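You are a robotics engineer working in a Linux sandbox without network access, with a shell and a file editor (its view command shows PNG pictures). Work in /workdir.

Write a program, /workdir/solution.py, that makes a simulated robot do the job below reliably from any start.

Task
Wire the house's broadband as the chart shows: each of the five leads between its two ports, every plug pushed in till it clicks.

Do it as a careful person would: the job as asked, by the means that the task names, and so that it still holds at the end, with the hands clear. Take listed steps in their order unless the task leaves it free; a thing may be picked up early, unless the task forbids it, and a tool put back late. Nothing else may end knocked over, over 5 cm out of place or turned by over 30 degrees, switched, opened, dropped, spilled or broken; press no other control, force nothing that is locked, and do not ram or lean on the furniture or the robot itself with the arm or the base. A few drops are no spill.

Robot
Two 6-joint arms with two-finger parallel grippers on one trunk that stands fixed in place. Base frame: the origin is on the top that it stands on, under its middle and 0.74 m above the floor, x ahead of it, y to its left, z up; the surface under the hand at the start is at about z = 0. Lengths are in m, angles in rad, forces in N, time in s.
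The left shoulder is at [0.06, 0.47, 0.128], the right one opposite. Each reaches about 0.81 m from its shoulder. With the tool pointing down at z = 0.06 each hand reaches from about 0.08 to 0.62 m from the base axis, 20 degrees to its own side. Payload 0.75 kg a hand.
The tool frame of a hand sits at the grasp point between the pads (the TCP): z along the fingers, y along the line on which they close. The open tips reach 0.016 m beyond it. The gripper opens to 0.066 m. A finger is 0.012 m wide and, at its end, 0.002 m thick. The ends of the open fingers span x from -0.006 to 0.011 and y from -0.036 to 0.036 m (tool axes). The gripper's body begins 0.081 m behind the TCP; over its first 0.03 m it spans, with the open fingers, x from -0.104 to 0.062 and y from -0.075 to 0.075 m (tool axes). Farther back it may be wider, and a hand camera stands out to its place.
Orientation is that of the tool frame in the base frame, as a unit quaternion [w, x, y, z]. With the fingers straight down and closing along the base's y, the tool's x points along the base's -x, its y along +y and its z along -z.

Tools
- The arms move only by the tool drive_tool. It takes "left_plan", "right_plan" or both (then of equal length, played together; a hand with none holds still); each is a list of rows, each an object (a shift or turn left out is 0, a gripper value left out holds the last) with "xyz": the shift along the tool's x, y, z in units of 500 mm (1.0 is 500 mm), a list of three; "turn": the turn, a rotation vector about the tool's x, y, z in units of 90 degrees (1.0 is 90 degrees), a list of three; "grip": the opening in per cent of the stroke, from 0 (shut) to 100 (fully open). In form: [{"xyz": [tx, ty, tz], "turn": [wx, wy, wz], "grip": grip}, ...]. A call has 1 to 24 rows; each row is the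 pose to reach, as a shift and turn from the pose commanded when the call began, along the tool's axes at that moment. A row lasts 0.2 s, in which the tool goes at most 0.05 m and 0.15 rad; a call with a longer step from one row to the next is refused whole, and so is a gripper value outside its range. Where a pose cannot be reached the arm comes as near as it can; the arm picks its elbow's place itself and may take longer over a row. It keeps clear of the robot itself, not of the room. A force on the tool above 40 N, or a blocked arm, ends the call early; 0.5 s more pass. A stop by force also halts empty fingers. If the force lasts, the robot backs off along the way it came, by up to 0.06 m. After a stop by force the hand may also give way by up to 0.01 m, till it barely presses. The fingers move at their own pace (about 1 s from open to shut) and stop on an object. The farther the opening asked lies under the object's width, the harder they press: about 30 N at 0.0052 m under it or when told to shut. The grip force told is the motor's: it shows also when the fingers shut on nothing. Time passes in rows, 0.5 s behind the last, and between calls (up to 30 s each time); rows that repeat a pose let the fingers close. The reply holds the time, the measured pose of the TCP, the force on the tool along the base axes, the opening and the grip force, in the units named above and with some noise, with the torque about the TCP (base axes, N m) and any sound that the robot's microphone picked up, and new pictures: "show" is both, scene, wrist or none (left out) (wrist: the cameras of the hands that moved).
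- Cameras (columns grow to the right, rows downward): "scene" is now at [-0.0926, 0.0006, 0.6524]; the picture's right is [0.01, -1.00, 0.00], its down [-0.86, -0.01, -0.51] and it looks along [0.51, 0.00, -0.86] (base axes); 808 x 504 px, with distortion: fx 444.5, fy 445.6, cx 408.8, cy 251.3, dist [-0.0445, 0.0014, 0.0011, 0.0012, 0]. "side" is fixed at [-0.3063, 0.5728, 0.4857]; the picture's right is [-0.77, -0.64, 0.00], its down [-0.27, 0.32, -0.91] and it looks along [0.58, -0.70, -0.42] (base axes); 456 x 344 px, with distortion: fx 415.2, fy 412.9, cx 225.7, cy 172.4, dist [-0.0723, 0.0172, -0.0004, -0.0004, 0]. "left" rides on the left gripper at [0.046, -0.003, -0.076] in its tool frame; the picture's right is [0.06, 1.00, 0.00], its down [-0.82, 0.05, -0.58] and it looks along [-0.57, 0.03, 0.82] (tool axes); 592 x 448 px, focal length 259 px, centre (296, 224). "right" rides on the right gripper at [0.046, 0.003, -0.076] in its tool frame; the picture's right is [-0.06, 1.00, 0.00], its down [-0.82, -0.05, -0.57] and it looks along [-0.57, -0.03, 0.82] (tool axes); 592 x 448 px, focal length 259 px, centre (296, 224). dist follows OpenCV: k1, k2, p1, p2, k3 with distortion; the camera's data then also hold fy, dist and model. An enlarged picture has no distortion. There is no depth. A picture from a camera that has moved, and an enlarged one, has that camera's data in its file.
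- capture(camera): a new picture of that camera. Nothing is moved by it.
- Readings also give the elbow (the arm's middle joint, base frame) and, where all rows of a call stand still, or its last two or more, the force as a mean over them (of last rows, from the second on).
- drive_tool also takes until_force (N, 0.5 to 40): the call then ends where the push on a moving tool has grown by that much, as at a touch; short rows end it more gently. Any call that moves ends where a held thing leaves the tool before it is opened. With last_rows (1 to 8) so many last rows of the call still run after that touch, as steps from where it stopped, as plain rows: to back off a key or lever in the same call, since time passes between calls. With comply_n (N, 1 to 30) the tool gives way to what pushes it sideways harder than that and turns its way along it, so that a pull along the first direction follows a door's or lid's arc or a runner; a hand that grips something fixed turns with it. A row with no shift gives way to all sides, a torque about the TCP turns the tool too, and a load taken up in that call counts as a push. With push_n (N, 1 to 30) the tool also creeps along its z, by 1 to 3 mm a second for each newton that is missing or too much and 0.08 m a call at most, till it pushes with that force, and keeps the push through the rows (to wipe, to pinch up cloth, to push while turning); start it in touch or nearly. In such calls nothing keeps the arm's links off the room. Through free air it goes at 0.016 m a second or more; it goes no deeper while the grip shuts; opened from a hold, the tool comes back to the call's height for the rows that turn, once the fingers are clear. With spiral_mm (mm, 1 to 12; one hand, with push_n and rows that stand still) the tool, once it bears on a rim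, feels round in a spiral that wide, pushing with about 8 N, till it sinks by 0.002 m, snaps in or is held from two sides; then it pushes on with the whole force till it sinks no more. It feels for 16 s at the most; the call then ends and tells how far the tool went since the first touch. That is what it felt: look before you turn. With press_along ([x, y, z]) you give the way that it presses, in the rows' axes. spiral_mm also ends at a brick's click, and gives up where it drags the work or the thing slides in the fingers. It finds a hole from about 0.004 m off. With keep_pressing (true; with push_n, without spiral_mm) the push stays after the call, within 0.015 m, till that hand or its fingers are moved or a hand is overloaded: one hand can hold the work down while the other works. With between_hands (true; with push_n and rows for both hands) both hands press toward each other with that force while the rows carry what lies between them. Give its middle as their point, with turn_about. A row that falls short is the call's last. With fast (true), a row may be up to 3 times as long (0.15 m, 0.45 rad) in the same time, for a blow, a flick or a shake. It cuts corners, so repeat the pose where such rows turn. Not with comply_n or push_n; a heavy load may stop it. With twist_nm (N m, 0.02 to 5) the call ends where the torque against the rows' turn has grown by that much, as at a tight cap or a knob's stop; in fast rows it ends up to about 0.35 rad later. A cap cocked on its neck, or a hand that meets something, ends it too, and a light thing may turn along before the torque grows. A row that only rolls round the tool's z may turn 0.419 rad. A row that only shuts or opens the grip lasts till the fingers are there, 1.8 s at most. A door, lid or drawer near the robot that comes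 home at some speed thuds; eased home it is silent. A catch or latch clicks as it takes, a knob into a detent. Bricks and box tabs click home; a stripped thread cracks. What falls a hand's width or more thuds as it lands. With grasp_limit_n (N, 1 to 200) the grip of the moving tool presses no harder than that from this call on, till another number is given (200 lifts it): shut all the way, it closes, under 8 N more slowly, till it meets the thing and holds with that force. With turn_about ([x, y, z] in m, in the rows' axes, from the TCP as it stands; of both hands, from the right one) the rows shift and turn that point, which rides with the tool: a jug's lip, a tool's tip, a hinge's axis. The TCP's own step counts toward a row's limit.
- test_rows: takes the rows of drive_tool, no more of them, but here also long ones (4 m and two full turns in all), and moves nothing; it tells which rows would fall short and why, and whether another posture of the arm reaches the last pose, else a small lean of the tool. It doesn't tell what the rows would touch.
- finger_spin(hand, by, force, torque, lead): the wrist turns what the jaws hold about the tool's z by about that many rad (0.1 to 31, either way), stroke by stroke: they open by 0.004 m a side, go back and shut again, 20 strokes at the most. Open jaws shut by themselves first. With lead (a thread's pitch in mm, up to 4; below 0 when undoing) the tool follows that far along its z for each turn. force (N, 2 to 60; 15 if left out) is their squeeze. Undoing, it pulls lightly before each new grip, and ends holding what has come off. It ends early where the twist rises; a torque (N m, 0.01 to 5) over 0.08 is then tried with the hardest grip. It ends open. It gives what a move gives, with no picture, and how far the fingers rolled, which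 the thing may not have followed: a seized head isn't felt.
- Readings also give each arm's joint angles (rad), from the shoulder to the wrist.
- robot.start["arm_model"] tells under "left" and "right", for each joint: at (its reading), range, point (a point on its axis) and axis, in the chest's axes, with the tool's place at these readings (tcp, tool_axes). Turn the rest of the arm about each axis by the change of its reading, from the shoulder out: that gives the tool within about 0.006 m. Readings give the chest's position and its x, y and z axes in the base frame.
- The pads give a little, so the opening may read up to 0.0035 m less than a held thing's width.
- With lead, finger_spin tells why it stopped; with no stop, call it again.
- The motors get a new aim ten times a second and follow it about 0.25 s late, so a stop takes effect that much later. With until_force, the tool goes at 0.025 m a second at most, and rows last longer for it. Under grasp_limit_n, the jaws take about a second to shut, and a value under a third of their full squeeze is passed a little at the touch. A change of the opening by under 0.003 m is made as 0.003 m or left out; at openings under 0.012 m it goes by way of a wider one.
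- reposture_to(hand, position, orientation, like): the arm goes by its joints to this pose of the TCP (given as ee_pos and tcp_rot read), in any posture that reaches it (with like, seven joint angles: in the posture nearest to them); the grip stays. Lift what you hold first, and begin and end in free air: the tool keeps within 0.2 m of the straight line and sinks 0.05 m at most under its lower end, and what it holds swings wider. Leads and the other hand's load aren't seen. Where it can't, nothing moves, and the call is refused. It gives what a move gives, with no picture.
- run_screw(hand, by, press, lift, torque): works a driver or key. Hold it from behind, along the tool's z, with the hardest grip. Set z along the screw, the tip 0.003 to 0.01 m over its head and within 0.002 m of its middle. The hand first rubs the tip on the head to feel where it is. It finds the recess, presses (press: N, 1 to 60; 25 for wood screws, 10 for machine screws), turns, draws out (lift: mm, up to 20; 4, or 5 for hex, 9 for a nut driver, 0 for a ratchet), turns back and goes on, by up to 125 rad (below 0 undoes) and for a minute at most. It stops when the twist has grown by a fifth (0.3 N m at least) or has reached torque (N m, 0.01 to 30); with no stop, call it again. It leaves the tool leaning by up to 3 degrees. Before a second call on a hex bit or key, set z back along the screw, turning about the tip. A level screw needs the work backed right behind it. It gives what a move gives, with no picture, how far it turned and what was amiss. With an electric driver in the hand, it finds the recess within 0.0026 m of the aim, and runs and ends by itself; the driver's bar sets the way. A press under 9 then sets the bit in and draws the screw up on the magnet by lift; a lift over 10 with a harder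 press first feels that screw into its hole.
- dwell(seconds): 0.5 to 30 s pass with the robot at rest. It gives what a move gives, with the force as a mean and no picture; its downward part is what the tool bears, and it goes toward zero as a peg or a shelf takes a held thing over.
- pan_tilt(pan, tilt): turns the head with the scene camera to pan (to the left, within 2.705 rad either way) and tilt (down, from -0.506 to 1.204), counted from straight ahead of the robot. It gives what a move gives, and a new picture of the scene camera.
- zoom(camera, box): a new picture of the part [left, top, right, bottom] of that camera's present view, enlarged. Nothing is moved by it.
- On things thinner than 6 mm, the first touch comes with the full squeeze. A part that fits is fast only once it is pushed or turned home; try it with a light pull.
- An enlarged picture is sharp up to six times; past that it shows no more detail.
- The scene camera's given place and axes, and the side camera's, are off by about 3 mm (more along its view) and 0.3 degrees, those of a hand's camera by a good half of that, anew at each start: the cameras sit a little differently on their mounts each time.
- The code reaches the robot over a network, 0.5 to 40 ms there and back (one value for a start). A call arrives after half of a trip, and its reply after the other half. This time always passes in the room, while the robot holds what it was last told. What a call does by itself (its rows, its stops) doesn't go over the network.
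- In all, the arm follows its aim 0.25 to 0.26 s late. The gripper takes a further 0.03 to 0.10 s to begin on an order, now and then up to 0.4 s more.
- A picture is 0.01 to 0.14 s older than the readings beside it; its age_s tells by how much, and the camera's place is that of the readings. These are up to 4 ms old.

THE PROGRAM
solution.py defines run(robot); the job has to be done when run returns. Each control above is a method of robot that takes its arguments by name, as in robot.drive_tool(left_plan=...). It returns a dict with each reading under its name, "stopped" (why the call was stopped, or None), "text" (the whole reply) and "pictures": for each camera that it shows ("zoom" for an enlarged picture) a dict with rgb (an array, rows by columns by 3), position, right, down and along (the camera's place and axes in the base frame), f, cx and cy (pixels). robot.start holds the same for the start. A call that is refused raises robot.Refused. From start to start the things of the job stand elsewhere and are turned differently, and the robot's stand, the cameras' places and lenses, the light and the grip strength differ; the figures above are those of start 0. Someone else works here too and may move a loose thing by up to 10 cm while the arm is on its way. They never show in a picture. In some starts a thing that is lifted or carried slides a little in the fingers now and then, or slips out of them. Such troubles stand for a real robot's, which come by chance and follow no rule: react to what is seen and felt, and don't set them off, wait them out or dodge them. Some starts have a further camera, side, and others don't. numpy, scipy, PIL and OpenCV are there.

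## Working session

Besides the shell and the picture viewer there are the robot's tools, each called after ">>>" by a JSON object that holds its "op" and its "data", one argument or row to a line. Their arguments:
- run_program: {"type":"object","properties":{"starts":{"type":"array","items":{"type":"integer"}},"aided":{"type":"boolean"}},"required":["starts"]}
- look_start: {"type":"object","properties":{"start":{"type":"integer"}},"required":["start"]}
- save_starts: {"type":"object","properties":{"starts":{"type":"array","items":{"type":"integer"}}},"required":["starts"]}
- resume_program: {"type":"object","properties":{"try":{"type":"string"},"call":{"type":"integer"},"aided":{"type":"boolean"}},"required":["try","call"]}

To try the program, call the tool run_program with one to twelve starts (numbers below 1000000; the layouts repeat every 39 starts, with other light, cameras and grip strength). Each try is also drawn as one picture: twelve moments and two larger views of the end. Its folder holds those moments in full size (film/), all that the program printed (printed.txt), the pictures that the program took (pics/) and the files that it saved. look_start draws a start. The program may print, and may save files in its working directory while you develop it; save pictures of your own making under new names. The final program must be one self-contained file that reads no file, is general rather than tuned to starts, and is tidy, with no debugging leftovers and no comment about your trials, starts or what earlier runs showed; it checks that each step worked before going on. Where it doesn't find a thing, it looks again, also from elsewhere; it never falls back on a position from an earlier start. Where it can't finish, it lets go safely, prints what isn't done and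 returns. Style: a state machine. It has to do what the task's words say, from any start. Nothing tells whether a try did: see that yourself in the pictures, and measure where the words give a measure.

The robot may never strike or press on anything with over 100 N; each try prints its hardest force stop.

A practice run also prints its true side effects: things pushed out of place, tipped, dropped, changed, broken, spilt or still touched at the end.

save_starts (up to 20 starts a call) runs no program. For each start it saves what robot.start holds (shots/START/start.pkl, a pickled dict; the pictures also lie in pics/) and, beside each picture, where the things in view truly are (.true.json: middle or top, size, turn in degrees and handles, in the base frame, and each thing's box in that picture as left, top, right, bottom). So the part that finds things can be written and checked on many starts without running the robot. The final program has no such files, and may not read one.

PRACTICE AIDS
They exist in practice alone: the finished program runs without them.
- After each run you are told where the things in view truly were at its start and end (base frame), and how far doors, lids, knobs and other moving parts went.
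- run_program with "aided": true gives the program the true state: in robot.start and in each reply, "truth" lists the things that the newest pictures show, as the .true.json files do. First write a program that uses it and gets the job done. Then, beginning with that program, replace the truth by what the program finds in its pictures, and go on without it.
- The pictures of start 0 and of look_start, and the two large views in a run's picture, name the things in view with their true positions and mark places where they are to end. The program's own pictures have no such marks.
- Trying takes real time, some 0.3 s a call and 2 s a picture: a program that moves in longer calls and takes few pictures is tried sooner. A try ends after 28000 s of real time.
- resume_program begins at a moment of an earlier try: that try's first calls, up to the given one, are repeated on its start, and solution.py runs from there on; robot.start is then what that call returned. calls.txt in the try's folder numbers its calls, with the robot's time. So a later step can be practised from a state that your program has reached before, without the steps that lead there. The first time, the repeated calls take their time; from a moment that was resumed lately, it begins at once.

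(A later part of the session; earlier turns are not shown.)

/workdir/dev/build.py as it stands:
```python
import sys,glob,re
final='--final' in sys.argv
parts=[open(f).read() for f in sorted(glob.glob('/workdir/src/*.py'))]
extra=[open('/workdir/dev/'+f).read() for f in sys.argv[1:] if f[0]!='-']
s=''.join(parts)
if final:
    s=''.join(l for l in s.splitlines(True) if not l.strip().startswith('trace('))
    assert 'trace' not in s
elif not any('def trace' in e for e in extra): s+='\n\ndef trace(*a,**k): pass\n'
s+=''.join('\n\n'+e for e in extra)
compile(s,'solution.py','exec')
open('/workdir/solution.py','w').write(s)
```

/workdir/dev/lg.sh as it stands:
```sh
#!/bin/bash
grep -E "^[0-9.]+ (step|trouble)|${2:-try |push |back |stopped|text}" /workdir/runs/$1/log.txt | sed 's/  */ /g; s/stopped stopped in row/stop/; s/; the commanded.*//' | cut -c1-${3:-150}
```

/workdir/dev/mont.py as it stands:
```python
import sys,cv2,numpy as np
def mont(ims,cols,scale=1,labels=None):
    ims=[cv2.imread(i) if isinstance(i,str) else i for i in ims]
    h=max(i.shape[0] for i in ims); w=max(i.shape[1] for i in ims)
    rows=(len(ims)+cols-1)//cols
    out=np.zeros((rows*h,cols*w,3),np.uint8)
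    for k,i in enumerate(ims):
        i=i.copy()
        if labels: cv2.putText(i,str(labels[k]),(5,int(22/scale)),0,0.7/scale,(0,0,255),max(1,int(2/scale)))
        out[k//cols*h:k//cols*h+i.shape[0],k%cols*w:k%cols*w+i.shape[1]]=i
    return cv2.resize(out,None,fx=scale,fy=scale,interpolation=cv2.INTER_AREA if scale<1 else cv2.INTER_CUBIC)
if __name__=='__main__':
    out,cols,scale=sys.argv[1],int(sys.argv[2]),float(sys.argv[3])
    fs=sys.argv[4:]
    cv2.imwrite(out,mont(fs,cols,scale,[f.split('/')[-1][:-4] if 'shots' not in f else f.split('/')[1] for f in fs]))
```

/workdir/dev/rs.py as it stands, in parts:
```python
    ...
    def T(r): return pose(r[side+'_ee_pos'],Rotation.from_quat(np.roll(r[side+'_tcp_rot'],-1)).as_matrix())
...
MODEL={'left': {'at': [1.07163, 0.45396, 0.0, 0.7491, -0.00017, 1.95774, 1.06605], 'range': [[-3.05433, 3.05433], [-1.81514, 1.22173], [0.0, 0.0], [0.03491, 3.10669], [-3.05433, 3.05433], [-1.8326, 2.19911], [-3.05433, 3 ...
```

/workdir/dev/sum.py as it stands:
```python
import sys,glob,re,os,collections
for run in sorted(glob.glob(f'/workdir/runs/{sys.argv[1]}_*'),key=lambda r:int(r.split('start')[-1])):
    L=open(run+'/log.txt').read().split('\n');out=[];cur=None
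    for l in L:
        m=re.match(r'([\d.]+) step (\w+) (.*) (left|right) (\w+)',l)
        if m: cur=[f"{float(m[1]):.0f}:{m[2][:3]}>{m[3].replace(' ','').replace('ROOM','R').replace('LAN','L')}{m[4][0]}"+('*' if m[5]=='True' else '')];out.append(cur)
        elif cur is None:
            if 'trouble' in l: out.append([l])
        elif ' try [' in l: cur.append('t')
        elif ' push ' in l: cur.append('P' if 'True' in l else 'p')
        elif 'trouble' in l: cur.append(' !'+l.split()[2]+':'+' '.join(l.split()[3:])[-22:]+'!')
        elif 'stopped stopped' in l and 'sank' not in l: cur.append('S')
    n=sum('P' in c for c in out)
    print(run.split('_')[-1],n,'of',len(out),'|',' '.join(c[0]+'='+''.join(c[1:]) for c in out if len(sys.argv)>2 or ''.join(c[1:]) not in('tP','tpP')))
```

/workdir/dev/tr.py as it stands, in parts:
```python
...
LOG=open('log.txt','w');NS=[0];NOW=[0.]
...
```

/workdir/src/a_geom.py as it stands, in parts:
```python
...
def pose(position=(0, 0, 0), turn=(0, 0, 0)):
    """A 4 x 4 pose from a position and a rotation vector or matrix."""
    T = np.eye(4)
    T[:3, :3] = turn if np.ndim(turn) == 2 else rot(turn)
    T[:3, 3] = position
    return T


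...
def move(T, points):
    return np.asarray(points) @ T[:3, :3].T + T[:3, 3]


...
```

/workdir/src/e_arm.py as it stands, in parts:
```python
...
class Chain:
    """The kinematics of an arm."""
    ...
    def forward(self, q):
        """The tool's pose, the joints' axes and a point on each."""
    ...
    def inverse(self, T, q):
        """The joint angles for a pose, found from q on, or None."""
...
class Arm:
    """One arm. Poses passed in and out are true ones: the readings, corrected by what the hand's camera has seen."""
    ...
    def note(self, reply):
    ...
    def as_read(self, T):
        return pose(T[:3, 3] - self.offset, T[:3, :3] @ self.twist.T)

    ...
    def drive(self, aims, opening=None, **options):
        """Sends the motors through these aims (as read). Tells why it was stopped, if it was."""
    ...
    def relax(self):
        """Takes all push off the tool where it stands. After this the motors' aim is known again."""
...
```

>>> {"op": "run_program", "data": {
  "starts": [1,2,3,4,5,6]
}}

```text
start 1: the program ran to its end; ended at 514 s after 307 calls; force stops 1, the hardest at 46 N; side effects: none; picture: runs/035_start1/film.png
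truly, at the start (base frame, m): grey lead middle [0.323, 0.365, 0.003]; grey plug middle [0.447, 0.401, 0.006], turned -90.0 degrees; grey plug middle [0.447, 0.329, 0.006], turned -90.0 degrees; blue lead middle [0.186, 0.013, 0.004]; blue plug middle [0.312, 0.052, 0.006], turned -85.0 degrees; blue plug middle [0.308, -0.012, 0.007], turned -86.0 degrees; green lead middle [0.265, 0.123, 0.003]; green plug middle [0.366, 0.205, 0.006], turned -67.0 degrees; green plug middle [0.393, 0.138, 0.006], turned -67.0 degrees; yellow lead middle [0.201, -0.24, 0.003]; yellow plug middle [0.3, -0.157, 0.006], turned -66.0 degrees; yellow plug middle [0.329, -0.222, 0.006], turned -66.0 degrees; red lead middle [0.292, -0.036, 0.003]; red plug middle [0.393, 0.045, 0.006], turned -67.0 degrees; red plug middle [0.421, -0.022, 0.006], turned -67.0 degrees; wiring chart middle [0.696, 0.065, 0.173], turned -90.0 degrees
truly, at the end (base frame, m): grey lead middle [0.356, 0.274, 0.009]; grey plug middle [0.474, 0.285, 0.053], turned -90.0 degrees; grey plug middle [0.447, 0.327, 0.006], turned -47.0 degrees; blue lead middle [0.355, 0.008, 0.027]; blue plug middle [0.474, 0.07, 0.054], turned -90.0 degrees; blue plug middle [0.474, -0.062, 0.054], turned -90.0 degrees; green lead middle [0.352, 0.125, 0.01]; green plug middle [0.474, 0.138, 0.054], turned -90.0 degrees; green plug middle [0.463, 0.119, 0.006], turned -71.0 degrees; yellow lead middle [0.322, -0.151, 0.015]; yellow plug middle [0.359, -0.025, 0.006], turned -44.0 degrees; yellow plug middle [0.474, -0.146, 0.054], turned -90.0 degrees; red lead middle [0.374, -0.042, 0.036]; red plug middle [0.474, 0.104, 0.054], turned -90.0 degrees; red plug middle [0.474, -0.188, 0.054], turned -90.0 degrees
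descend: the fingers did not get down beside the plug
descend: the fingers did not get down beside the plug
descend: the fingers did not get down beside the plug
descend: the fingers did not get down beside the plug
descend: the fingers did not get down beside the plug
hover: the yellow plug is not where it was seen
hover: the yellow plug is not where it was seen
descend: the fingers did not get down beside the plug
hover: the hand was stopped on its way to the plug
descend: the fingers did not get down beside the plug
descend: the fingers did not get down beside the plug
survey: too many tries
Not done: the grey lead is not in WAN.
Not done: the green lead is not in ROOM 2.
Not done: the yellow lead is not in LAN 4.

start 2: the program ran to its end; ended at 622 s after 352 calls; force stops 0; side effects: none; picture: runs/035_start2/film.png
truly, at the start (base frame, m): grey lead middle [0.308, 0.237, 0.003]; grey plug middle [0.437, 0.244, 0.006], turned -103.0 degrees; grey plug middle [0.421, 0.174, 0.006], turned -103.0 degrees; blue lead middle [0.162, -0.052, 0.003]; blue plug middle [0.292, -0.046, 0.006], turned -103.0 degrees; blue plug middle [0.274, -0.116, 0.007], turned -103.0 degrees; green lead middle [0.274, 0.093, 0.003]; green plug middle [0.403, 0.106, 0.006], turned -100.0 degrees; green plug middle [0.39, 0.035, 0.006], turned -101.0 degrees; yellow lead middle [0.299, -0.355, 0.003]; yellow plug middle [0.425, -0.326, 0.006], turned -93.0 degrees; yellow plug middle [0.421, -0.397, 0.006], turned -93.0 degrees; red lead middle [0.308, -0.126, 0.003]; red plug middle [0.436, -0.104, 0.006], turned -96.0 degrees; red plug middle [0.428, -0.176, 0.006], turned -96.0 degrees; wiring chart middle [0.698, -0.05, 0.173], turned -90.0 degrees
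truly, at the end (base frame, m): grey lead middle [0.345, 0.187, 0.012]; grey plug middle [0.474, 0.186, 0.053], turned -92.0 degrees; grey plug middle [0.453, 0.157, 0.006], turned -85.0 degrees; blue lead middle [0.355, -0.097, 0.027]; blue plug middle [0.474, -0.03, 0.054], turned -89.0 degrees; blue plug middle [0.474, -0.162, 0.054], turned -90.0 degrees; green lead middle [0.343, 0.035, 0.015]; green plug middle [0.473, 0.039, 0.054], turned -92.0 degrees; green plug middle [0.453, 0.009, 0.006], turned -84.0 degrees; yellow lead middle [0.342, -0.201, 0.033]; yellow plug middle [0.369, -0.092, 0.009], turned 175.0 degrees; yellow plug middle [0.475, -0.246, 0.054], turned -90.0 degrees; red lead middle [0.38, -0.139, 0.023]; red plug middle [0.474, 0.004, 0.054], turned -89.0 degrees; red plug middle [0.474, -0.288, 0.054], turned -90.0 degrees
descend: the grey plug is not where it was seen
descend: the fingers did not get down beside the plug
descend: the fingers did not get down beside the plug
descend: the fingers did not get down beside the plug
descend: the fingers did not get down beside the plug
carry: LAN 4 is not in sight
descend: the fingers did not get down beside the plug
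descend: the fingers did not get down beside the plug
descend: the fingers did not get down beside the plug
descend: the fingers did not get down beside the plug
lift: the plug does not sit in the fingers as it should
survey: too many tries
Not done: the grey lead is not in WAN.
Not done: the green lead is not in ROOM 2.
Not done: the yellow lead is not in LAN 4.

start 3: the program ran to its end; ended at 603 s after 341 calls; force stops 0; side effects: none; picture: runs/035_start3/film.png
truly, at the start (base frame, m): grey lead middle [0.278, 0.363, 0.003]; grey plug middle [0.404, 0.392, 0.006], turned -93.0 degrees; grey plug middle [0.4, 0.32, 0.006], turned -93.0 degrees; blue lead middle [0.21, -0.042, 0.003]; blue plug middle [0.316, 0.032, 0.006], turned -71.0 degrees; blue plug middle [0.339, -0.036, 0.006], turned -71.0 degrees; green lead middle [0.279, 0.236, 0.003]; green plug middle [0.406, 0.26, 0.006], turned -95.0 degrees; green plug middle [0.4, 0.188, 0.006], turned -95.0 degrees; yellow lead middle [0.218, -0.245, 0.003]; yellow plug middle [0.334, -0.188, 0.006], turned -80.0 degrees; yellow plug middle [0.347, -0.259, 0.006], turned -80.0 degrees; red lead middle [0.275, 0.039, 0.004]; red plug middle [0.396, 0.086, 0.006], turned -84.0 degrees; red plug middle [0.403, 0.014, 0.006], turned -84.0 degrees; wiring chart middle [0.685, 0.096, 0.173], turned -91.0 degrees
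truly, at the end (base frame, m): grey lead middle [0.378, 0.199, 0.027]; grey plug middle [0.474, 0.285, 0.054], turned -89.0 degrees; grey plug middle [0.44, 0.148, 0.008], turned 52.0 degrees; blue lead middle [0.356, 0.007, 0.028]; blue plug middle [0.474, 0.07, 0.054], turned -90.0 degrees; blue plug middle [0.475, -0.062, 0.054], turned -90.0 degrees; green lead middle [0.349, 0.144, 0.02]; green plug middle [0.474, 0.138, 0.054], turned -90.0 degrees; green plug middle [0.438, 0.213, 0.006], turned -46.0 degrees; yellow lead middle [0.364, -0.13, 0.009]; yellow plug middle [0.451, -0.2, 0.006], turned -144.0 degrees; yellow plug middle [0.474, -0.146, 0.053], turned -89.0 degrees; red lead middle [0.377, -0.037, 0.03]; red plug middle [0.474, 0.104, 0.054], turned -90.0 degrees; red plug middle [0.475, -0.188, 0.054], turned -90.0 degrees
descend: the fingers did not get down beside the plug
line_up: the plug does not sit in the fingers as it should
line_up: the plug does not sit in the fingers as it should
descend: the fingers did not get down beside the plug
descend: the yellow plug is not where it was seen
descend: the fingers did not get down beside the plug
descend: the fingers did not get down beside the plug
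descend: the fingers did not get down beside the plug
descend: the fingers did not get down beside the plug
hover: the green plug is not where it was seen
descend: the fingers did not get down beside the plug
survey: too many tries
Not done: the grey lead is not in WAN.
Not done: the green lead is not in ROOM 2.
Not done: the yellow lead is not in LAN 4.

start 4: the program ran to its end; ended at 741 s after 394 calls; force stops 6, the hardest at 46 N; side effects: none; picture: runs/035_start4/film.png
truly, at the start (base frame, m): grey lead middle [0.159, 0.253, 0.003]; grey plug middle [0.289, 0.26, 0.006], turned -103.0 degrees; grey plug middle [0.272, 0.19, 0.006], turned -103.0 degrees; blue lead middle [0.134, -0.035, 0.003]; blue plug middle [0.262, -0.052, 0.006], turned -114.0 degrees; blue plug middle [0.233, -0.118, 0.006], turned -114.0 degrees; green lead middle [0.228, 0.096, 0.003]; green plug middle [0.353, 0.13, 0.006], turned -91.0 degrees; green plug middle [0.352, 0.058, 0.006], turned -91.0 degrees; yellow lead middle [0.251, -0.263, 0.003]; yellow plug middle [0.356, -0.186, 0.006], turned -70.0 degrees; yellow plug middle [0.381, -0.254, 0.006], turned -70.0 degrees; red lead middle [0.234, -0.09, 0.005]; red plug middle [0.324, 0.0, 0.006], turned -61.0 degrees; red plug middle [0.359, -0.063, 0.006], turned -61.0 degrees; wiring chart middle [0.636, -0.092, 0.173], turned -90.0 degrees
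truly, at the end (base frame, m): grey lead middle [0.304, 0.137, 0.029]; grey plug middle [0.424, 0.185, 0.054], turned -90.0 degrees; grey plug middle [0.424, 0.084, 0.054], turned -91.0 degrees; blue lead middle [0.309, -0.117, 0.028]; blue plug middle [0.425, -0.03, 0.054], turned -90.0 degrees; blue plug middle [0.424, -0.162, 0.054], turned -90.0 degrees; green lead middle [0.298, 0.027, 0.015]; green plug middle [0.424, 0.039, 0.053], turned -92.0 degrees; green plug middle [0.402, 0.056, 0.006], turned -58.0 degrees; yellow lead middle [0.321, -0.166, 0.042]; yellow plug middle [0.424, -0.064, 0.054], turned -88.0 degrees; yellow plug middle [0.424, -0.246, 0.054], turned -90.0 degrees; red lead middle [0.324, -0.14, 0.033]; red plug middle [0.424, 0.004, 0.054], turned -90.0 degrees; red plug middle [0.424, -0.287, 0.054], turned -92.0 degrees
descend: the fingers did not get down beside the plug
descend: the fingers did not get down beside the plug
descend: the fingers did not get down beside the plug
back_off: the plug does not sit in the fingers as it should
descend: the fingers did not get down beside the plug
back_off: the right arm does not reach that far
descend: the fingers did not get down beside the plug
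descend: the fingers did not get down beside the plug
descend: the fingers did not get down beside the plug
survey: too many tries
Not done: the green lead is not in ROOM 2.

start 5: the program ran to its end; ended at 546 s after 316 calls; force stops 1, the hardest at 40 N; side effects: none; picture: runs/035_start5/film.png
truly, at the start (base frame, m): grey lead middle [0.17, 0.202, 0.004]; grey plug middle [0.295, 0.215, 0.006], turned -101.0 degrees; grey plug middle [0.29, 0.144, 0.006], turned -101.0 degrees; blue lead middle [0.183, -0.092, 0.003]; blue plug middle [0.314, -0.094, 0.006], turned -106.0 degrees; blue plug middle [0.29, -0.162, 0.006], turned -105.0 degrees; green lead middle [0.167, 0.158, 0.003]; green plug middle [0.294, 0.183, 0.006], turned -94.0 degrees; green plug middle [0.288, 0.111, 0.006], turned -94.0 degrees; yellow lead middle [0.079, -0.219, 0.003]; yellow plug middle [0.193, -0.158, 0.006], turned -78.0 degrees; yellow plug middle [0.208, -0.228, 0.006], turned -78.0 degrees; red lead middle [0.169, -0.052, 0.005]; red plug middle [0.273, 0.02, 0.006], turned -75.0 degrees; red plug middle [0.3, -0.043, 0.007], turned -71.0 degrees; wiring chart middle [0.595, -0.034, 0.173], turned -90.0 degrees
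truly, at the end (base frame, m): grey lead middle [0.254, 0.18, 0.029]; grey plug middle [0.374, 0.235, 0.054], turned -90.0 degrees; grey plug middle [0.374, 0.134, 0.054], turned -90.0 degrees; blue lead middle [0.256, -0.049, 0.027]; blue plug middle [0.374, 0.02, 0.054], turned -90.0 degrees; blue plug middle [0.374, -0.112, 0.054], turned -90.0 degrees; green lead middle [0.253, 0.086, 0.019]; green plug middle [0.373, 0.087, 0.055], turned -88.0 degrees; green plug middle [0.363, 0.061, 0.006], turned -84.0 degrees; yellow lead middle [0.258, -0.106, 0.03]; yellow plug middle [0.374, -0.014, 0.054], turned -89.0 degrees; yellow plug middle [0.374, -0.196, 0.054], turned -90.0 degrees; red lead middle [0.279, -0.092, 0.027]; red plug middle [0.374, 0.055, 0.054], turned -92.0 degrees; red plug middle [0.374, -0.238, 0.054], turned -91.0 degrees
descend: the blue plug is not where it was seen
descend: the fingers did not get down beside the plug
descend: the fingers did not get down beside the plug
descend: the fingers did not get down beside the plug
descend: the fingers did not get down beside the plug
survey: no loose plug was found
Not done: the green lead is not in ROOM 2.

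start 6: the program ran to its end; ended at 756 s after 406 calls; force stops 2, the hardest at 40 N; side effects: none; picture: runs/035_start6/film.png
truly, at the start (base frame, m): grey lead middle [0.308, 0.316, 0.003]; grey plug middle [0.438, 0.311, 0.006], turned -108.0 degrees; grey plug middle [0.415, 0.243, 0.006], turned -108.0 degrees; blue lead middle [0.182, -0.04, 0.003]; blue plug middle [0.309, -0.012, 0.006], turned -91.0 degrees; blue plug middle [0.304, -0.083, 0.006], turned -94.0 degrees; green lead middle [0.273, 0.157, 0.003]; green plug middle [0.403, 0.2, 0.006], turned -81.0 degrees; green plug middle [0.39, 0.13, 0.006], turned -83.0 degrees; yellow lead middle [0.19, -0.246, 0.003]; yellow plug middle [0.314, -0.209, 0.006], turned -89.0 degrees; yellow plug middle [0.315, -0.281, 0.006], turned -89.0 degrees; red lead middle [0.242, 0.041, 0.003]; red plug middle [0.346, 0.07, 0.006], turned -100.0 degrees; red plug middle [0.383, -0.001, 0.006], turned -99.0 degrees; wiring chart middle [0.7, -0.005, 0.173], turned -90.0 degrees
truly, at the end (base frame, m): grey lead middle [0.329, 0.292, 0.026]; grey plug middle [0.474, 0.235, 0.054], turned -91.0 degrees; grey plug middle [0.145, 0.336, 0.007], turned 84.0 degrees; blue lead middle [0.356, -0.046, 0.027]; blue plug middle [0.474, 0.02, 0.054], turned -90.0 degrees; blue plug middle [0.474, -0.111, 0.054], turned -91.0 degrees; green lead middle [0.346, 0.1, 0.012]; green plug middle [0.474, 0.088, 0.053], turned -91.0 degrees; green plug middle [0.451, 0.058, 0.006], turned -92.0 degrees; yellow lead middle [0.358, -0.106, 0.03]; yellow plug middle [0.474, -0.014, 0.054], turned -90.0 degrees; yellow plug middle [0.475, -0.196, 0.054], turned -90.0 degrees; red lead middle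 [0.381, -0.089, 0.026]; red plug middle [0.473, 0.054, 0.054], turned -90.0 degrees; red plug middle [0.475, -0.238, 0.054], turned -91.0 degrees
back_off: the plug does not sit in the fingers as it should
descend: the fingers did not get down beside the plug
descend: the fingers did not get down beside the plug
carry: the plug does not sit in the fingers as it should
descend: the fingers did not get down beside the plug
back_off: the plug does not sit in the fingers as it should
descend: the fingers did not get down beside the plug
descend: the fingers did not get down beside the plug
descend: the fingers did not get down beside the plug
descend: the fingers did not get down beside the plug
survey: too many tries
Not done: the grey lead is not in WAN.
Not done: the green lead is not in ROOM 2.
```

```bash
cd /workdir && python3 dev/sum.py 035 1 | sed 's/ !descend:t down beside the plug!/D/g; s/ngers as it should/held/g; s/ where it was seen/lost/g'; for s in 1 2 3 4 5 6; do ls runs/035_start$s/s*_survey.jpg | tail -1; done > /tmp/l; python3 dev/mont.py pics/m.png 2 0.7 $(cat /tmp/l)
```

```text
start1 7 of 18 | 29:red>L2l=tpP 70:red>R4r=D 91:gre>LINEl=tP 127:gre>WANl=D 147:gre>L1l=tP 185:gre>WANl=D 206:red>R4r=D 227:blu>L3l=tP 265:blu>R1r=D 286:blu>R1r=tP 328:yel>R3r=tP 364:yel>L4r= !hover: notlost! 382:yel>L4r= !hover: notlost! 400:red>R4r=tP 440:gre>R2l*=D 460:gre>WANl=S !hover:on its way to the plug! 475:yel>L4r=D 495:gre>WANl=D !survey:too many tries!
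start2 7 of 18 | 30:gre>LINEl=tP 66:gre>WANl= !descend: notlost! 85:gre>WANl=D 106:red>R4r=D 126:gre>L1l=tP 175:gre>R2r=D 197:red>L2r=tptP 263:red>R4r=tP 299:blu>R1r=tptP 364:blu>L3r=tP 411:yel>R3r=tP 452:yel>L4r=D 473:yel>L4r= !carry:LAN 4 is not in sight! 507:gre>WANl=D 527:gre>WANl=D 550:gre>WANl=D 571:gre>WANl=D 593:yel>L4r= !lift:e fiheld! !survey:too many tries!
start3 7 of 18 | 29:red>L2l=tP 68:red>R4r=D 90:gre>LINEl=tP 124:gre>WANl= !line_up:e fiheld! 160:gre>WANl=tp !line_up:e fiheld! 226:gre>L1l=tP 264:blu>R1r=D 285:yel>R3r=tP 321:yel>L4r= !descend: notlost! 340:blu>L3l=D 364:red>R4r=tP 407:gre>R2l*=D 427:blu>L3l=tP 478:blu>R1r=D 499:blu>R1r=tP 544:gre>R2l*=D 564:gre>R2l*= !hover: notlost! 581:yel>L4r=D !survey:too many tries!
start4 9 of 18 | 29:yel>R3r=tP 68:yel>L4r=tptP 140:red>L2l=D 162:gre>L1l=tptP 230:gre>R2r=D 252:gre>LINEl=tP 291:gre>WANl=tP 338:blu>L3r=D 358:blu>R1r=tP 401:blu>L3r=tSpSpSpS !back_off:e fiheld!S 456:red>R4r=tP 494:red>L2r=tP 539:gre>R2r=D 561:blu>L3r=tptp !back_off:oes not reach that far! 634:gre>R2r=SD 656:blu>L3r=tP 696:gre>R2r=D 718:gre>R2r=D !survey:too many tries!
start5 9 of 14 | 30:gre>LINEl=tP 67:gre>WANl=tP 103:blu>R1r=tP 146:blu>L3l= !descend: notlost! 168:red>L2l=tP 212:red>R4r=D 233:blu>L3l=tP 273:gre>L1l=tptP 339:yel>R3r=D 357:red>R4r=tP 394:gre>R2r=D 416:yel>L4r=tP 460:yel>R3r=ttP 507:gre>R2r=DS !survey:o loose plug was found!
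start6 8 of 18 | 30:gre>LINEl=tP 64:gre>WANl=tp !back_off:e fiheld! 121:red>L2l=tptptSpSP 214:red>R4r=D 236:gre>L1l=tptP 300:yel>R3r=D 317:blu>R1r=tpP 367:blu>L3r=tP 407:red>R4r= !carry:e fiheld! 441:red>R4r=tP 481:gre>R2r=D 505:yel>L4r=tp !back_off:e fiheld! 563:yel>R3r=tP 600:yel>L4r=tptP 664:gre>R2r=D 688:gre>R2r=D 712:gre>R2l*=D 733:gre>R2l*=D !survey:too many tries!
```

View /workdir/pics/m.png

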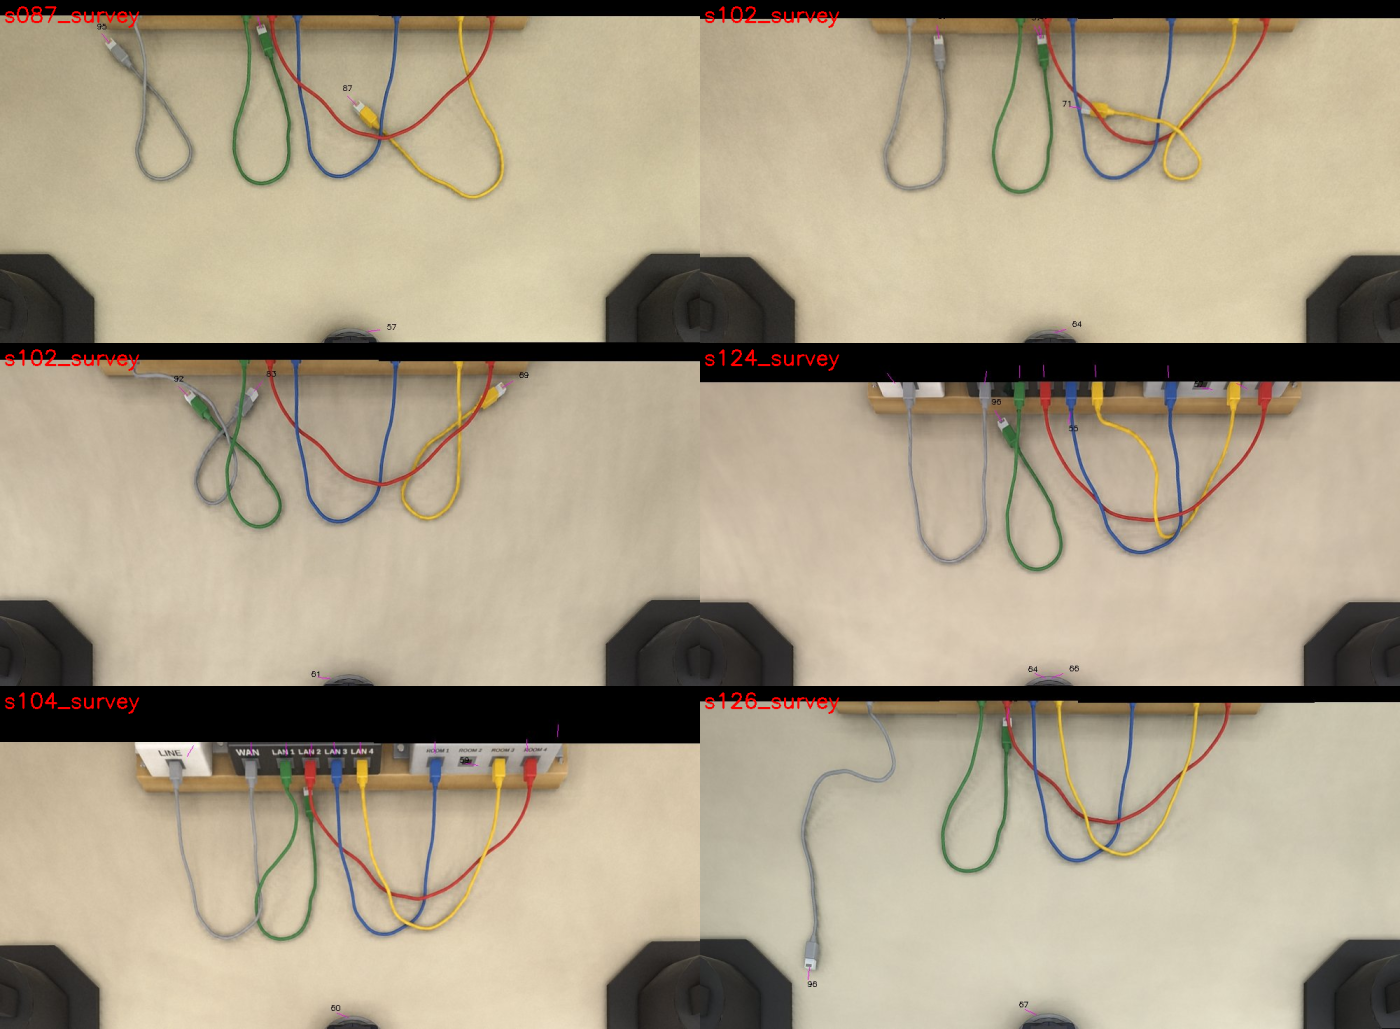

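```bash
cd /workdir && for s in 1 2 3 5; do echo s$s; awk '/state descend/{n=0;o=""} / plug /&&!/trouble/{p=$NF} / down \[/{n++;o=o" | "$3" "$4" "$5;f=$0} /trouble descend the fingers/{sub(/.*\] \[/,"",f);print $1,p,o,"F",f}' runs/035_start$s/log.txt | sed 's/  */ /g'; done
```

```text
s1
81.2 s015 | [-2.9 -0.4 -2.7 F -1.2 -2.4 -1.3] 
139.2 s026 | [-1.3 -2.4 1.4 | [-2.0 -2.0 2.5 F -1.3 -0.9 6.2] 
197.8 s037 | [-0.9 -1.1 0.3 | [-1.3 -0.3 1.2 | [-3.3 -2.1 4.6 F -8.1 1.5 11.5] 
217.3 s040 | [-1.9 -0.4 -4.4 F -0.1 1.8 -3.6] 
276.2 s051 | [-0.8 -1.1 -4.5 F 0.1 0.9 -3.2] 
450.6 s082 | [-6.5 -6.7 1.2 F -6.3 4.4 1.1] 
485.5 s086 | [3.5 -5.1 1.0 F 3.3 3.9 -2. ] 
505.5 s089 | [-0.8 -0.6 0.4 | [-2.3 -2.3 4.0 F -4.2 0.2 9.7] 
s2
97.1 s018 | [-1.2 -0.9 0.2 | [-2.2 -3.2 1.0 F -3.7 2.9 3. ] 
117.0 s021 | [-2.3 0.1 -5.0 F 2.1 1.4 -3. ] 
187.3 s032 | [-2.2 0.7 -2.9 F -1.4 -3.8 0.3] 
464.8 s083 | [-0.4 -0.5 -0.3 | [-1.8 0.5 1.3 | [-3.1 1.9 2.4 F -2.1 1.1 6. ] 
518.3 s092 | [-0.3 -2.3 1.9 | [-1.7 -2.8 2.1 F 0. -0.7 4.3] 
540.6 s095 | [-0.3 -0.2 -0.1 | [-1.6 -2.5 0.3 | [-2.0 -3.8 2.9 F -4.4 1.6 4.1] 
562.2 s098 | [-0.6 -0.2 -0.1 | [-1.2 -1.6 0.4 | [-2.3 -3.7 1.6 F -4.6 2.7 3.2] 
583.9 s101 | [1.1 -1.6 1.3 | [0.8 -2.4 0.4 | [-0.1 -3.8 1.9 F -4.1 2.2 3.3] 
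s3
79.4 s015 | [-1.4 -1.2 -4.3 F 0.3 -0.4 -3.5] 
275.9 s052 | [-3.0 -1.2 -3.4 F -1.5 -4.5 -0.3] 
354.3 s066 | [0.2 -2.0 1.2 | [-0.5 -1.7 -0.5 | [-3.1 -3.1 2.8 F -2.7 -0.8 8.7] 
418.7 s077 | [-3.7 2.3 -5.5 F -4.4 4.2 1. ] 
489.4 s088 | [-0.9 -1.3 -4.5 F -4. -6.6 0.3] 
555.7 s099 | [-0.1 -1.3 0.1 | [-3.8 -2.2 4.4 F -6.3 -0.6 15.3] 
594.0 s104 | [-21.8 12.1 24.0 F -6.1 2.6 23.5] 
s5
223.5 s042 | [-0.7 -1.0 -4.8 F 2.8 6.3 -1.1] 
348.4 s065 | [-3.0 -1.4 -6.4 F -0.2 3.1 -3.4] 
406.2 s076 | [-12.4 7.4 -2.2 F 1.3 11.4 -2.1] 
518.6 s099 | [-4.4 5.3 6.8 F -3.8 -1.4 8.3] 
```

```bash
cd /workdir && cat >> dev/tr.py <<'E'
_go=Arm.go
def _g(self,*t,**k):
    q0=self.q;r=_go(self,*t,**k);c=self.chain
    q=c.inverse(self.read,self.q);qt=c.inverse(self.as_read(t[-1]),self.q);qa=c.inverse(self.aim,self.q)
    if q is not None and qt is not None and qa is not None:
        F=lambda x:'['+' '.join('%.0f'%v for v in x*1000)+']'
        print('      %.1f go'%NOW[0],self.side[0],'moved',F(q-q0),'err',F(q-qt),'lead',F(qa-q),'tcp',F((self.tool-t[-1])[:3,3]),'q',np.round(q,2),file=LOG,flush=True)
    return r
Arm.go=_g
E
echo "MOST_ROUNDS=2" > dev/few.py; python3 dev/build.py tr.py few.py
```

```text
(no output)
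```

>>> {"op": "run_program", "data": {
  "starts": [1]
}}

```text
start 1: the program ran to its end; ended at 91 s after 54 calls; force stops 0; side effects: none; picture: runs/036_start1/film.png
truly, at the start (base frame, m): grey lead middle [0.323, 0.365, 0.003]; grey plug middle [0.447, 0.401, 0.006], turned -90.0 degrees; grey plug middle [0.447, 0.329, 0.006], turned -90.0 degrees; blue lead middle [0.186, 0.013, 0.004]; blue plug middle [0.312, 0.052, 0.006], turned -85.0 degrees; blue plug middle [0.308, -0.012, 0.007], turned -86.0 degrees; green lead middle [0.265, 0.123, 0.003]; green plug middle [0.366, 0.205, 0.006], turned -67.0 degrees; green plug middle [0.393, 0.138, 0.006], turned -67.0 degrees; yellow lead middle [0.201, -0.24, 0.003]; yellow plug middle [0.3, -0.157, 0.006], turned -66.0 degrees; yellow plug middle [0.329, -0.222, 0.006], turned -66.0 degrees; red lead middle [0.292, -0.036, 0.003]; red plug middle [0.393, 0.045, 0.006], turned -67.0 degrees; red plug middle [0.421, -0.022, 0.006], turned -67.0 degrees; wiring chart middle [0.696, 0.065, 0.173], turned -90.0 degrees
truly, at the end (base frame, m): grey lead middle [0.323, 0.365, 0.003]; grey plug middle [0.447, 0.401, 0.006], turned -90.0 degrees; grey plug middle [0.447, 0.329, 0.006], turned -90.0 degrees; blue lead middle [0.187, 0.014, 0.003]; blue plug middle [0.312, 0.052, 0.006], turned -85.0 degrees; blue plug middle [0.311, -0.006, 0.006], turned -86.0 degrees; green lead middle [0.265, 0.123, 0.003]; green plug middle [0.366, 0.205, 0.006], turned -67.0 degrees; green plug middle [0.393, 0.138, 0.006], turned -67.0 degrees; yellow lead middle [0.201, -0.24, 0.003]; yellow plug middle [0.3, -0.157, 0.006], turned -66.0 degrees; yellow plug middle [0.329, -0.222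, 0.006], turned -66.0 degrees; red lead middle [0.333, 0.042, 0.018]; red plug middle [0.474, 0.104, 0.054], turned -92.0 degrees; red plug middle [0.433, -0.024, 0.006], turned -86.0 degrees
descend: the fingers did not get down beside the plug
survey: too many tries
Not done: the grey lead is not in WAN.
Not done: the grey lead is not in LINE.
Not done: the blue lead is not in ROOM 1.
Not done: the blue lead is not in LAN 3.
Not done: the green lead is not in ROOM 2.
Not done: the green lead is not in LAN 1.
Not done: the yellow lead is not in ROOM 3.
Not done: the yellow lead is not in LAN 4.
Not done: the red lead is not in ROOM 4.
```

```bash
cd /workdir && grep -E " go |state (hover|descend|lift|carry|line_up|let_go)" runs/036_start1/log.txt | sed 's/  */ /g' | cut -c1-170
```

```text
 3.7 go l moved [-561 -578 646 0 -82 -558] err [2 -1 -2 0 4 0] lead [-5 -9 2 3 -1 -3] tcp [-1 -0 1] q [ 0.11 -0.6 2.13 0. 1.61 0.11]
 9.1 go r moved [-809 -999 1231 -2 -247 -799] err [4 -1 0 -2 3 8] lead [-7 -10 -0 5 -0 -11] tcp [-1 0 0] q [ 0.11 -0.59 2.13 -0. 1.61 0.12]
 15.1 go l moved [897 889 -457 -442 -631 1114] err [-1 -2 -0 3 -1 1] lead [4 -2 -16 -8 -3 2] tcp [0 -0 1] q [ 1.01 0.29 1.67 -0.44 0.98 1.22]
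 19.8 go l moved [-935 -882 463 444 645 -1082] err [-2 -5 -0 6 0 -1] lead [-0 -6 -16 -3 3 -2] tcp [-1 -1 1] q [ 0.07 -0.59 2.14 0. 1.62 0.14]
 24.1 go r moved [882 860 -413 -443 -651 1100] err [-1 -2 2 3 -4 -3] lead [3 -2 -18 -8 0 5] tcp [-0 0 0] q [ 1. 0.26 1.72 -0.44 0.96 1.22]
 28.6 go r moved [-881 -896 439 456 637 -1034] err [2 -6 3 -1 -0 3] lead [-5 -4 -19 3 3 -6] tcp [-1 0 0] q [ 0.11 -0.63 2.16 0.01 1.6 0.18]
29.4 state hover 
 37.8 go l moved [1029 1267 -874 -527 -412 1589] err [-3 -0 0 2 0 -5] lead [1 -5 0 -8 -3 8] tcp [1 1 -0] q [ 1.1 0.68 1.26 -0.53 1.21 1.73]
37.8 state descend 
 39.4 go l moved [-13 27 -14 -6 -6 26] err [0 3 -7 -1 4 1] lead [-3 -9 -8 -5 -7 2] tcp [1 -1 1] q [ 1.09 0.7 1.25 -0.53 1.2 1.76]
 40.6 go l moved [3 -4 6 0 4 1] err [1 -3 5 -3 -1 -2] lead [2 -35 -5 3 4 4] tcp [-1 1 0] q [ 1.1 0.7 1.26 -0.53 1.21 1.76]
 42.2 go l moved [-7 14 3 -7 -19 5] err [3 -0 2 -5 1 0] lead [-6 -5 -14 -1 -4 2] tcp [-1 -0 -0] q [ 1.09 0.71 1.26 -0.54 1.19 1.76]
 43.5 go l moved [-6 7 5 4 -9 1] err [4 -2 2 2 7 0] lead [-6 -4 -4 -2 -10 2] tcp [-3 0 0] q [ 1.08 0.72 1.26 -0.53 1.18 1.77]
44.4 state lift 
 47.0 go l moved [46 -104 -98 33 193 -62] err [-3 -1 -1 -0 -2 -1] lead [3 -36 -15 -0 5 -2] tcp [2 1 1] q [ 1.13 0.62 1.17 -0.5 1.37 1.7 ]
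47.0 state carry 
 50.0 go l moved [-213 -167 414 -12 -501 -435] err [0 1 3 0 -1 0] lead [-3 -6 -3 -6 -3 2] tcp [-1 0 -1] q [ 0.92 0.45 1.58 -0.51 0.87 1.27]
50.0 state line_up 
 52.1 go l moved [-33 33 -61 25 9 -53] err [-1 5 -9 9 9 -9] lead [-2 -10 -6 -9 -6 6] tcp [0 -1 -0] q [ 0.88 0.48 1.52 -0.49 0.88 1.22]
 53.8 go l moved [-11 8 -16 2 -1 -15] err [-2 1 -5 5 2 -7] lead [-1 -6 -11 -10 -6 5] tcp [1 -0 1] q [ 0.87 0.49 1.51 -0.49 0.87 1.2 ]
61.4 state let_go 
 64.5 go l moved [41 -117 36 14 95 -2] err [2 2 1 -2 5 0] lead [0 -35 -1 2 -3 -3] tcp [-1 0 -1] q [ 0.87 0.38 1.53 -0.43 0.91 1.11]
 68.6 go l moved [-797 -966 605 424 714 -975] err [0 -2 -1 -1 2 -1] lead [-3 -9 0 -2 1 -1] tcp [-0 0 1] q [ 0.07 -0.58 2.14 -0.01 1.62 0.14]
70.0 state hover 
 78.7 go r moved [935 1284 -816 -571 -685 1174] err [-2 6 15 1 -12 5] lead [-0 -11 -31 -7 8 -2] tcp [-1 -3 -8] q [ 1.05 0.65 1.34 -0.56 0.91 1.36]
78.7 state descend 
 80.1 go r moved [-4 22 -14 -3 -18 -10] err [1 4 17 -0 -15 2] lead [-3 -9 -33 -5 11 -5] tcp [-2 -2 -7] q [ 1.04 0.68 1.33 -0.56 0.89 1.35]
 81.6 go r moved [-2 -0 -4 5 -3 -6] err [2 1 13 2 -11 6] lead [-4 -38 -29 -2 13 -9] tcp [-3 -1 -4] q [ 1.04 0.67 1.32 -0.56 0.89 1.34]
82.3 state let_go 
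 85.2 go r moved [43 -102 25 21 92 -6] err [0 4 -7 0 5 0] lead [2 -40 7 -0 -2 -3] tcp [0 1 0] q [ 1.09 0.57 1.34 -0.54 0.99 1.34]
 89.9 go r moved [-978 -1202 811 556 607 -1157] err [-3 -5 2 4 -1 2] lead [1 -5 -18 -1 4 -5] tcp [-1 0 0] q [ 0.11 -0.63 2.16 0.02 1.59 0.18]
```

```bash
cd /workdir && for s in 2 3 4 5 6; do echo s$s; awk '/ try \[/{o=$0;bad=0} / push /{o=o"\n"$0} /stopped stopped/&&!/sank/{o=o"\n"$0} /first touch/{o=o"\n"$0} / back \[/{print o"\n"$0}' runs/035_start$s/log.txt | sed 's/  */ /g; s/text the .* tool went since the first touch/went/; s/stopped stopped in//' | cut -c1-90; done
```

```text
s2
 221.3 try [-3.5 0.4 -1.0 -0.0 0.2 -0.1] 
 239.2 went: [0.0016, -0.0003, -0.0003] 
 239.2 push 22 [2.0 8.3 -2.4 -2.3 1.8 4.1] [-9.5 7.7 2.7] False 
 242.4 back [-22.3 9.6 -3.1 -2.2 1.8 4.1] 
 322.8 try [-3.0 1.0 0.0 -0.3 -0.1 -0.2] 
 340.3 went: [0.0015, 0.0004, 0.0006] 
 340.3 push 22 [2.2 6.0 -2.1 0.4 1.9 1.9] [-16. -1.3 3.2] False 
 343.4 back [-22.4 6.6 -2.6 0.4 2.0 1.9] 
s3
 190.9 try [-3.2 0.7 -0.0 0.0 0.4 0.0] 
 208.7 went: [0.0002, -0.0023, 0.0014] 
 208.7 push 22 [2.9 -3.1 -5.6 -0.1 1.0 -1.2] [-11.9 2. 2.6] False 
 211.7 back [-20.9 -2.8 -5.1 0.2 0.9 -1.3] 
s4
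 91.1 try [-3.8 -0.1 -0.5 0.1 0.2 -0.0] 
 108.4 went: [0.0025, -0.0047, 0.0026] 
 108.4 push 22 [3.6 -0.8 1.8 3.9 1.7 4.8] [-16.3 0.5 2.4] False 
 111.5 back [-22.6 -1.9 1.7 4.0 1.8 4.9] 
 185.5 try [-2.6 -0.5 -0.5 0.1 0.1 -0.1] 
 203.0 went: [0.0044, 0.0067, 0.0017] 
 203.0 push 22 [3.7 2.1 -0.6 2.9 2.7 -2.5] [-12. 4.9 -7.8] False 
 206.1 back [-21.9 0.4 -0.8 3.0 2.5 -2.4] 
 426.8 try [-4.2 0.1 0.8 0.2 0.1 -0.3] 
 434.9 went: [0.0113, -0.0017, 0.0008] 
 434.9  row 3 (right hand): the force on the tool passed its limit at 44 N (the readings a
 434.9 push 22 [11.3 -0.3 0.2 -1.0 3.1 1.9] [4.7 5.1 5.2] False 
 437.1  row 9 (right hand): the force on the tool passed its limit at 40 N (the readings a
 437.1 push 22 [11.0 -0.1 0.2 -1.2 4.2 2.1] [4.2 5.6 7. ] False 
 439.2  row 8 (right hand): the force on the tool passed its limit at 46 N (the readings a
 439.2 push 27 [10.8 0.2 0.3 -1.4 4.9 2.5] [4. 6.6 7.2] False 
 442.1  row 9 (right hand): the force on the tool passed its limit at 40 N (the readings a
 442.1 back [10.1 -1.2 0.7 0.5 2.8 2.1] 
 588.5 try [-2.7 -0.7 0.1 -0.2 -0.2 -0.1] 
 601.0 push 22 [2.0 1.9 -0.3 -0.5 0.1 0.5] [-4.5 -4.6 1. ] False 
 603.9 back [-21.5 1.1 0.2 -0.6 0.0 0.5] 
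s5
 296.5 try [-3.3 -0.8 0.2 0.1 -0.1 -0.0] 
 314.0 went: [0.0019, 0.0021, 0.0025] 
 314.0 push 22 [1.5 -3.6 0.7 1.4 2.3 -3.4] [-16.4 6.5 -5.7] False 
 316.9 back [-22.4 -4.8 1.4 1.3 1.9 -3.5] 
 484.1 try [-5.2 -1.4 -3.3 -0.7 0.3 -0.0] 
 486.0 back [-22.3 -2.1 -3.6 -0.7 0.3 -0.1] 
s6
 97.1 try [-4.3 -1.1 -0.9 -0.1 0.1 0.2] 
 105.4 went: [0.008, -0.0024, -0.0017] 
 105.4 push 22 [3.5 -5.1 -5.2 0.4 1.9 -2.5] [-0.1 2.3 0.8] False 
 108.5 back [-20.2 -4.5 -3.6 0.3 1.6 -2.5] 
 145.7 try [-2.9 -1.8 -0.2 -0.2 -0.1 -0.1] 
 163.2 went: [0.0016, -0.0014, 0.0013] 
 163.2 push 22 [1.2 -9.7 -1.7 -0.7 2.2 -2.1] [-12.8 4.6 1.2] False 
 166.1 back [-21.2 -9.9 -1.4 -0.8 2.3 -1.9] 
 170.0 try [-2.7 0.1 -1.2 0.1 0.2 0.2] 
 187.7 went: [0.0019, 0.0006, 0.0021] 
 187.7 push 22 [1.7 -6.6 -2.0 0.9 2.6 -2.9] [-16.3 4.6 -3.8] False 
 190.7 back [-21.4 -6.6 -1.1 0.9 2.6 -2.9] 
 260.6 try [-2.1 0.4 -0.3 -0.1 0.1 -0.1] 
 278.1 went: [0.0014, -0.0047, 0.0007] 
 278.1 push 22 [2.1 -10.2 -0.8 0.4 1.7 -2.3] [-9.5 -1.3 -2.9] False 
 281.2 back [-22.3 -9.4 -1.5 0.2 1.7 -2.7] 
 529.1 try [-2.0 1.1 -1.1 0.1 -0.1 -0.1] 
 546.6 went: [0.0022, 0.0021, -0.0042] 
 546.6 push 22 [3.2 6.3 -5.2 2.9 2.3 4.1] [-11.3 3.1 3.1] False 
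 549.7 back [-21.2 5.6 -7.3 2.8 2.5 3.8] 
 624.3 try [-1.7 1.3 0.8 -0.0 -0.2 0.3] 
 642.0 went: [0.0016, 0.0014, -0.0017] 
 642.0 push 22 [3.1 11.1 -2.8 0.1 1.9 4.4] [-8.8 5.9 6. ] False 
 645.2 back [-22.6 10.5 -3.7 0.2 2.0 4.3] 
```

```bash
cd /workdir && cat > dev/t6.py <<'E'
def run(robot):
    s=robot.start;s['arm_model']=MODEL
    arm=Arm.__new__(Arm);arm.robot=robot;arm.side='right';arm.chain=c=Chain(MODEL['right'],pose(s['chest position'],np.array(s['chest axes']).T));arm.clicked=False
    arm.offset=np.zeros(3);arm.twist=np.eye(3);arm.note(s);arm.relax()
    q0=c.inverse(arm.read,arm.q);T,ax,pt=c.forward(q0);tip=move(T,[-.0176,0,.0255])
    K=np.array([43,265,227,55,80,10.]);L=[];U=[]
    for F in ([0,0,0],[4,0,0],[8,0,0],[12,0,0],[8,5,0],[8,-5,0],[8,0,0],[0,0,0],[-3,0,0]):
        lead=c.lead(q0,0)+np.cross(ax,tip-pt)@F/K
        arm.drive([c.forward(q0+lead)[0]]*6);r=arm.reply
        q=c.inverse(arm.read,arm.q);T,a,p=c.forward(q)
        tau=-(np.cross(a,T[:3,3]-p)@r['right_mean force']+a@r['right_wrist_torque'])
        L.append(q0+lead-q);U.append(tau);print(F,r['right_mean force'],L[-1]*1000,tau)
    L,U=np.array(L),np.array(U);print([round(np.polyfit(L[:,j],U[:,j],1)[0]) for j in range(6)])
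E
python3 dev/build.py rs.py t6.py
```

```text
(no output)
```

>>> {"op": "resume_program", "data": {
  "try": "027_start0",
  "call": 96
}}

```text
start 0: the program ran to its end; ended at 184 s after 10 calls; force stops 0; side effects: nb yellow lead b is still touched; picture: runs/037_start0/film.png
truly, at the start (base frame, m): grey lead middle [0.264, 0.288, 0.003]; grey plug middle [0.388, 0.25, 0.006], turned -123.0 degrees; grey plug middle [0.349, 0.19, 0.006], turned -123.0 degrees; blue lead middle [0.191, -0.079, 0.004]; blue plug middle [0.323, -0.053, 0.006], turned -94.0 degrees; blue plug middle [0.306, -0.123, 0.006], turned -90.0 degrees; green lead middle [0.232, 0.116, 0.003]; green plug middle [0.359, 0.091, 0.006], turned -117.0 degrees; green plug middle [0.326, 0.027, 0.006], turned -117.0 degrees; yellow lead middle [0.129, -0.194, 0.003]; yellow plug middle [0.258, -0.195, 0.006], turned -106.0 degrees; yellow plug middle [0.238, -0.264, 0.006], turned -107.0 degrees; red lead middle [0.246, -0.072, 0.003]; red plug middle [0.37, -0.037, 0.006], turned -91.0 degrees; red plug middle [0.37, -0.109, 0.006], turned -91.0 degrees; wiring chart middle [0.642, -0.084, 0.173], turned -90.0 degrees
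truly, at the end (base frame, m): grey lead middle [0.264, 0.288, 0.003]; grey plug middle [0.388, 0.25, 0.006], turned -123.0 degrees; grey plug middle [0.349, 0.19, 0.006], turned -123.0 degrees; blue lead middle [0.191, -0.078, 0.004]; blue plug middle [0.323, -0.053, 0.006], turned -94.0 degrees; blue plug middle [0.306, -0.122, 0.006], turned -93.0 degrees; green lead middle [0.232, 0.116, 0.003]; green plug middle [0.359, 0.091, 0.006], turned -117.0 degrees; green plug middle [0.326, 0.027, 0.006], turned -117.0 degrees; yellow lead middle [0.288, -0.16, 0.016]; yellow plug middle [0.393, -0.17, 0.006], turned -109.0 degrees; yellow plug middle [0.42, -0.162, 0.053], turned -89.0 degrees; red lead middle [0.246, -0.072, 0.003]; red plug middle [0.37, -0.037, 0.006], turned -91.0 degrees; red plug middle [0.37, -0.109, 0.006], turned -91.0 degrees; wiring chart middle [0.642, -0.084, 0.173], turned -90.0 degrees
[0, 0, 0] [-0.43, -0.64, -1.29] [  0.  -17.3  -7.5  -2.2  -0.8   0. ] [ 0.  -0.5 -0.5 -0.1 -0.1  0. ]
[4, 0, 0] [-8.48, -2.96, 0.99] [-28.1 -18.1 -10.3 -14.7  -6.    3.3] [-1.6  0.1 -2.1 -0.7 -1.   0. ]
[8, 0, 0] [-13.94, -1.28, 0.87] [-57.  -18.8 -14.2 -24.1  -9.8   3.3] [-3.8 -0.3 -3.1 -1.7 -1.2 -0.1]
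[12, 0, 0] [-18.44, -1.42, -2.02] [-85.3 -19.5 -17.8 -33.8 -13.7   4.2] [-5.3 -1.8 -5.  -2.4 -1.6  0. ]
[8, 5, 0] [-11.97, -7.16, -1.16] [-11.6 -20.2 -19.4 -20.3 -21.7  -8.6] [-1.  -1.5 -4.9 -1.3 -2.4 -0.1]
[8, -5, 0] [-5.85, 10.86, -5.15] [-101.1  -17.9   -7.4  -28.2    0.8   13.1] [-6.  -2.  -0.  -1.7  1.8  0.1]
[8, 0, 0] [-7.03, 3.59, -4.96] [-56.1 -19.2 -13.3 -23.7 -11.3   6.5] [-3.6 -2.4 -2.1 -1.5  0.1 -0. ]
[0, 0, 0] [3.4, 2.41, -3.36] [  1.7 -17.7  -5.5  -5.   -3.7   6.4] [ 0.1 -1.3  0.3  0.   0.7  0. ]
[-3, 0, 0] [7.02, 0.95, -4.34] [ 22.2 -17.2  -3.6   5.5  -0.    0.7] [ 1.7 -1.6  0.5  0.6  0.7  0. ]
[62, 238, 376, 75, 151, 9]
```

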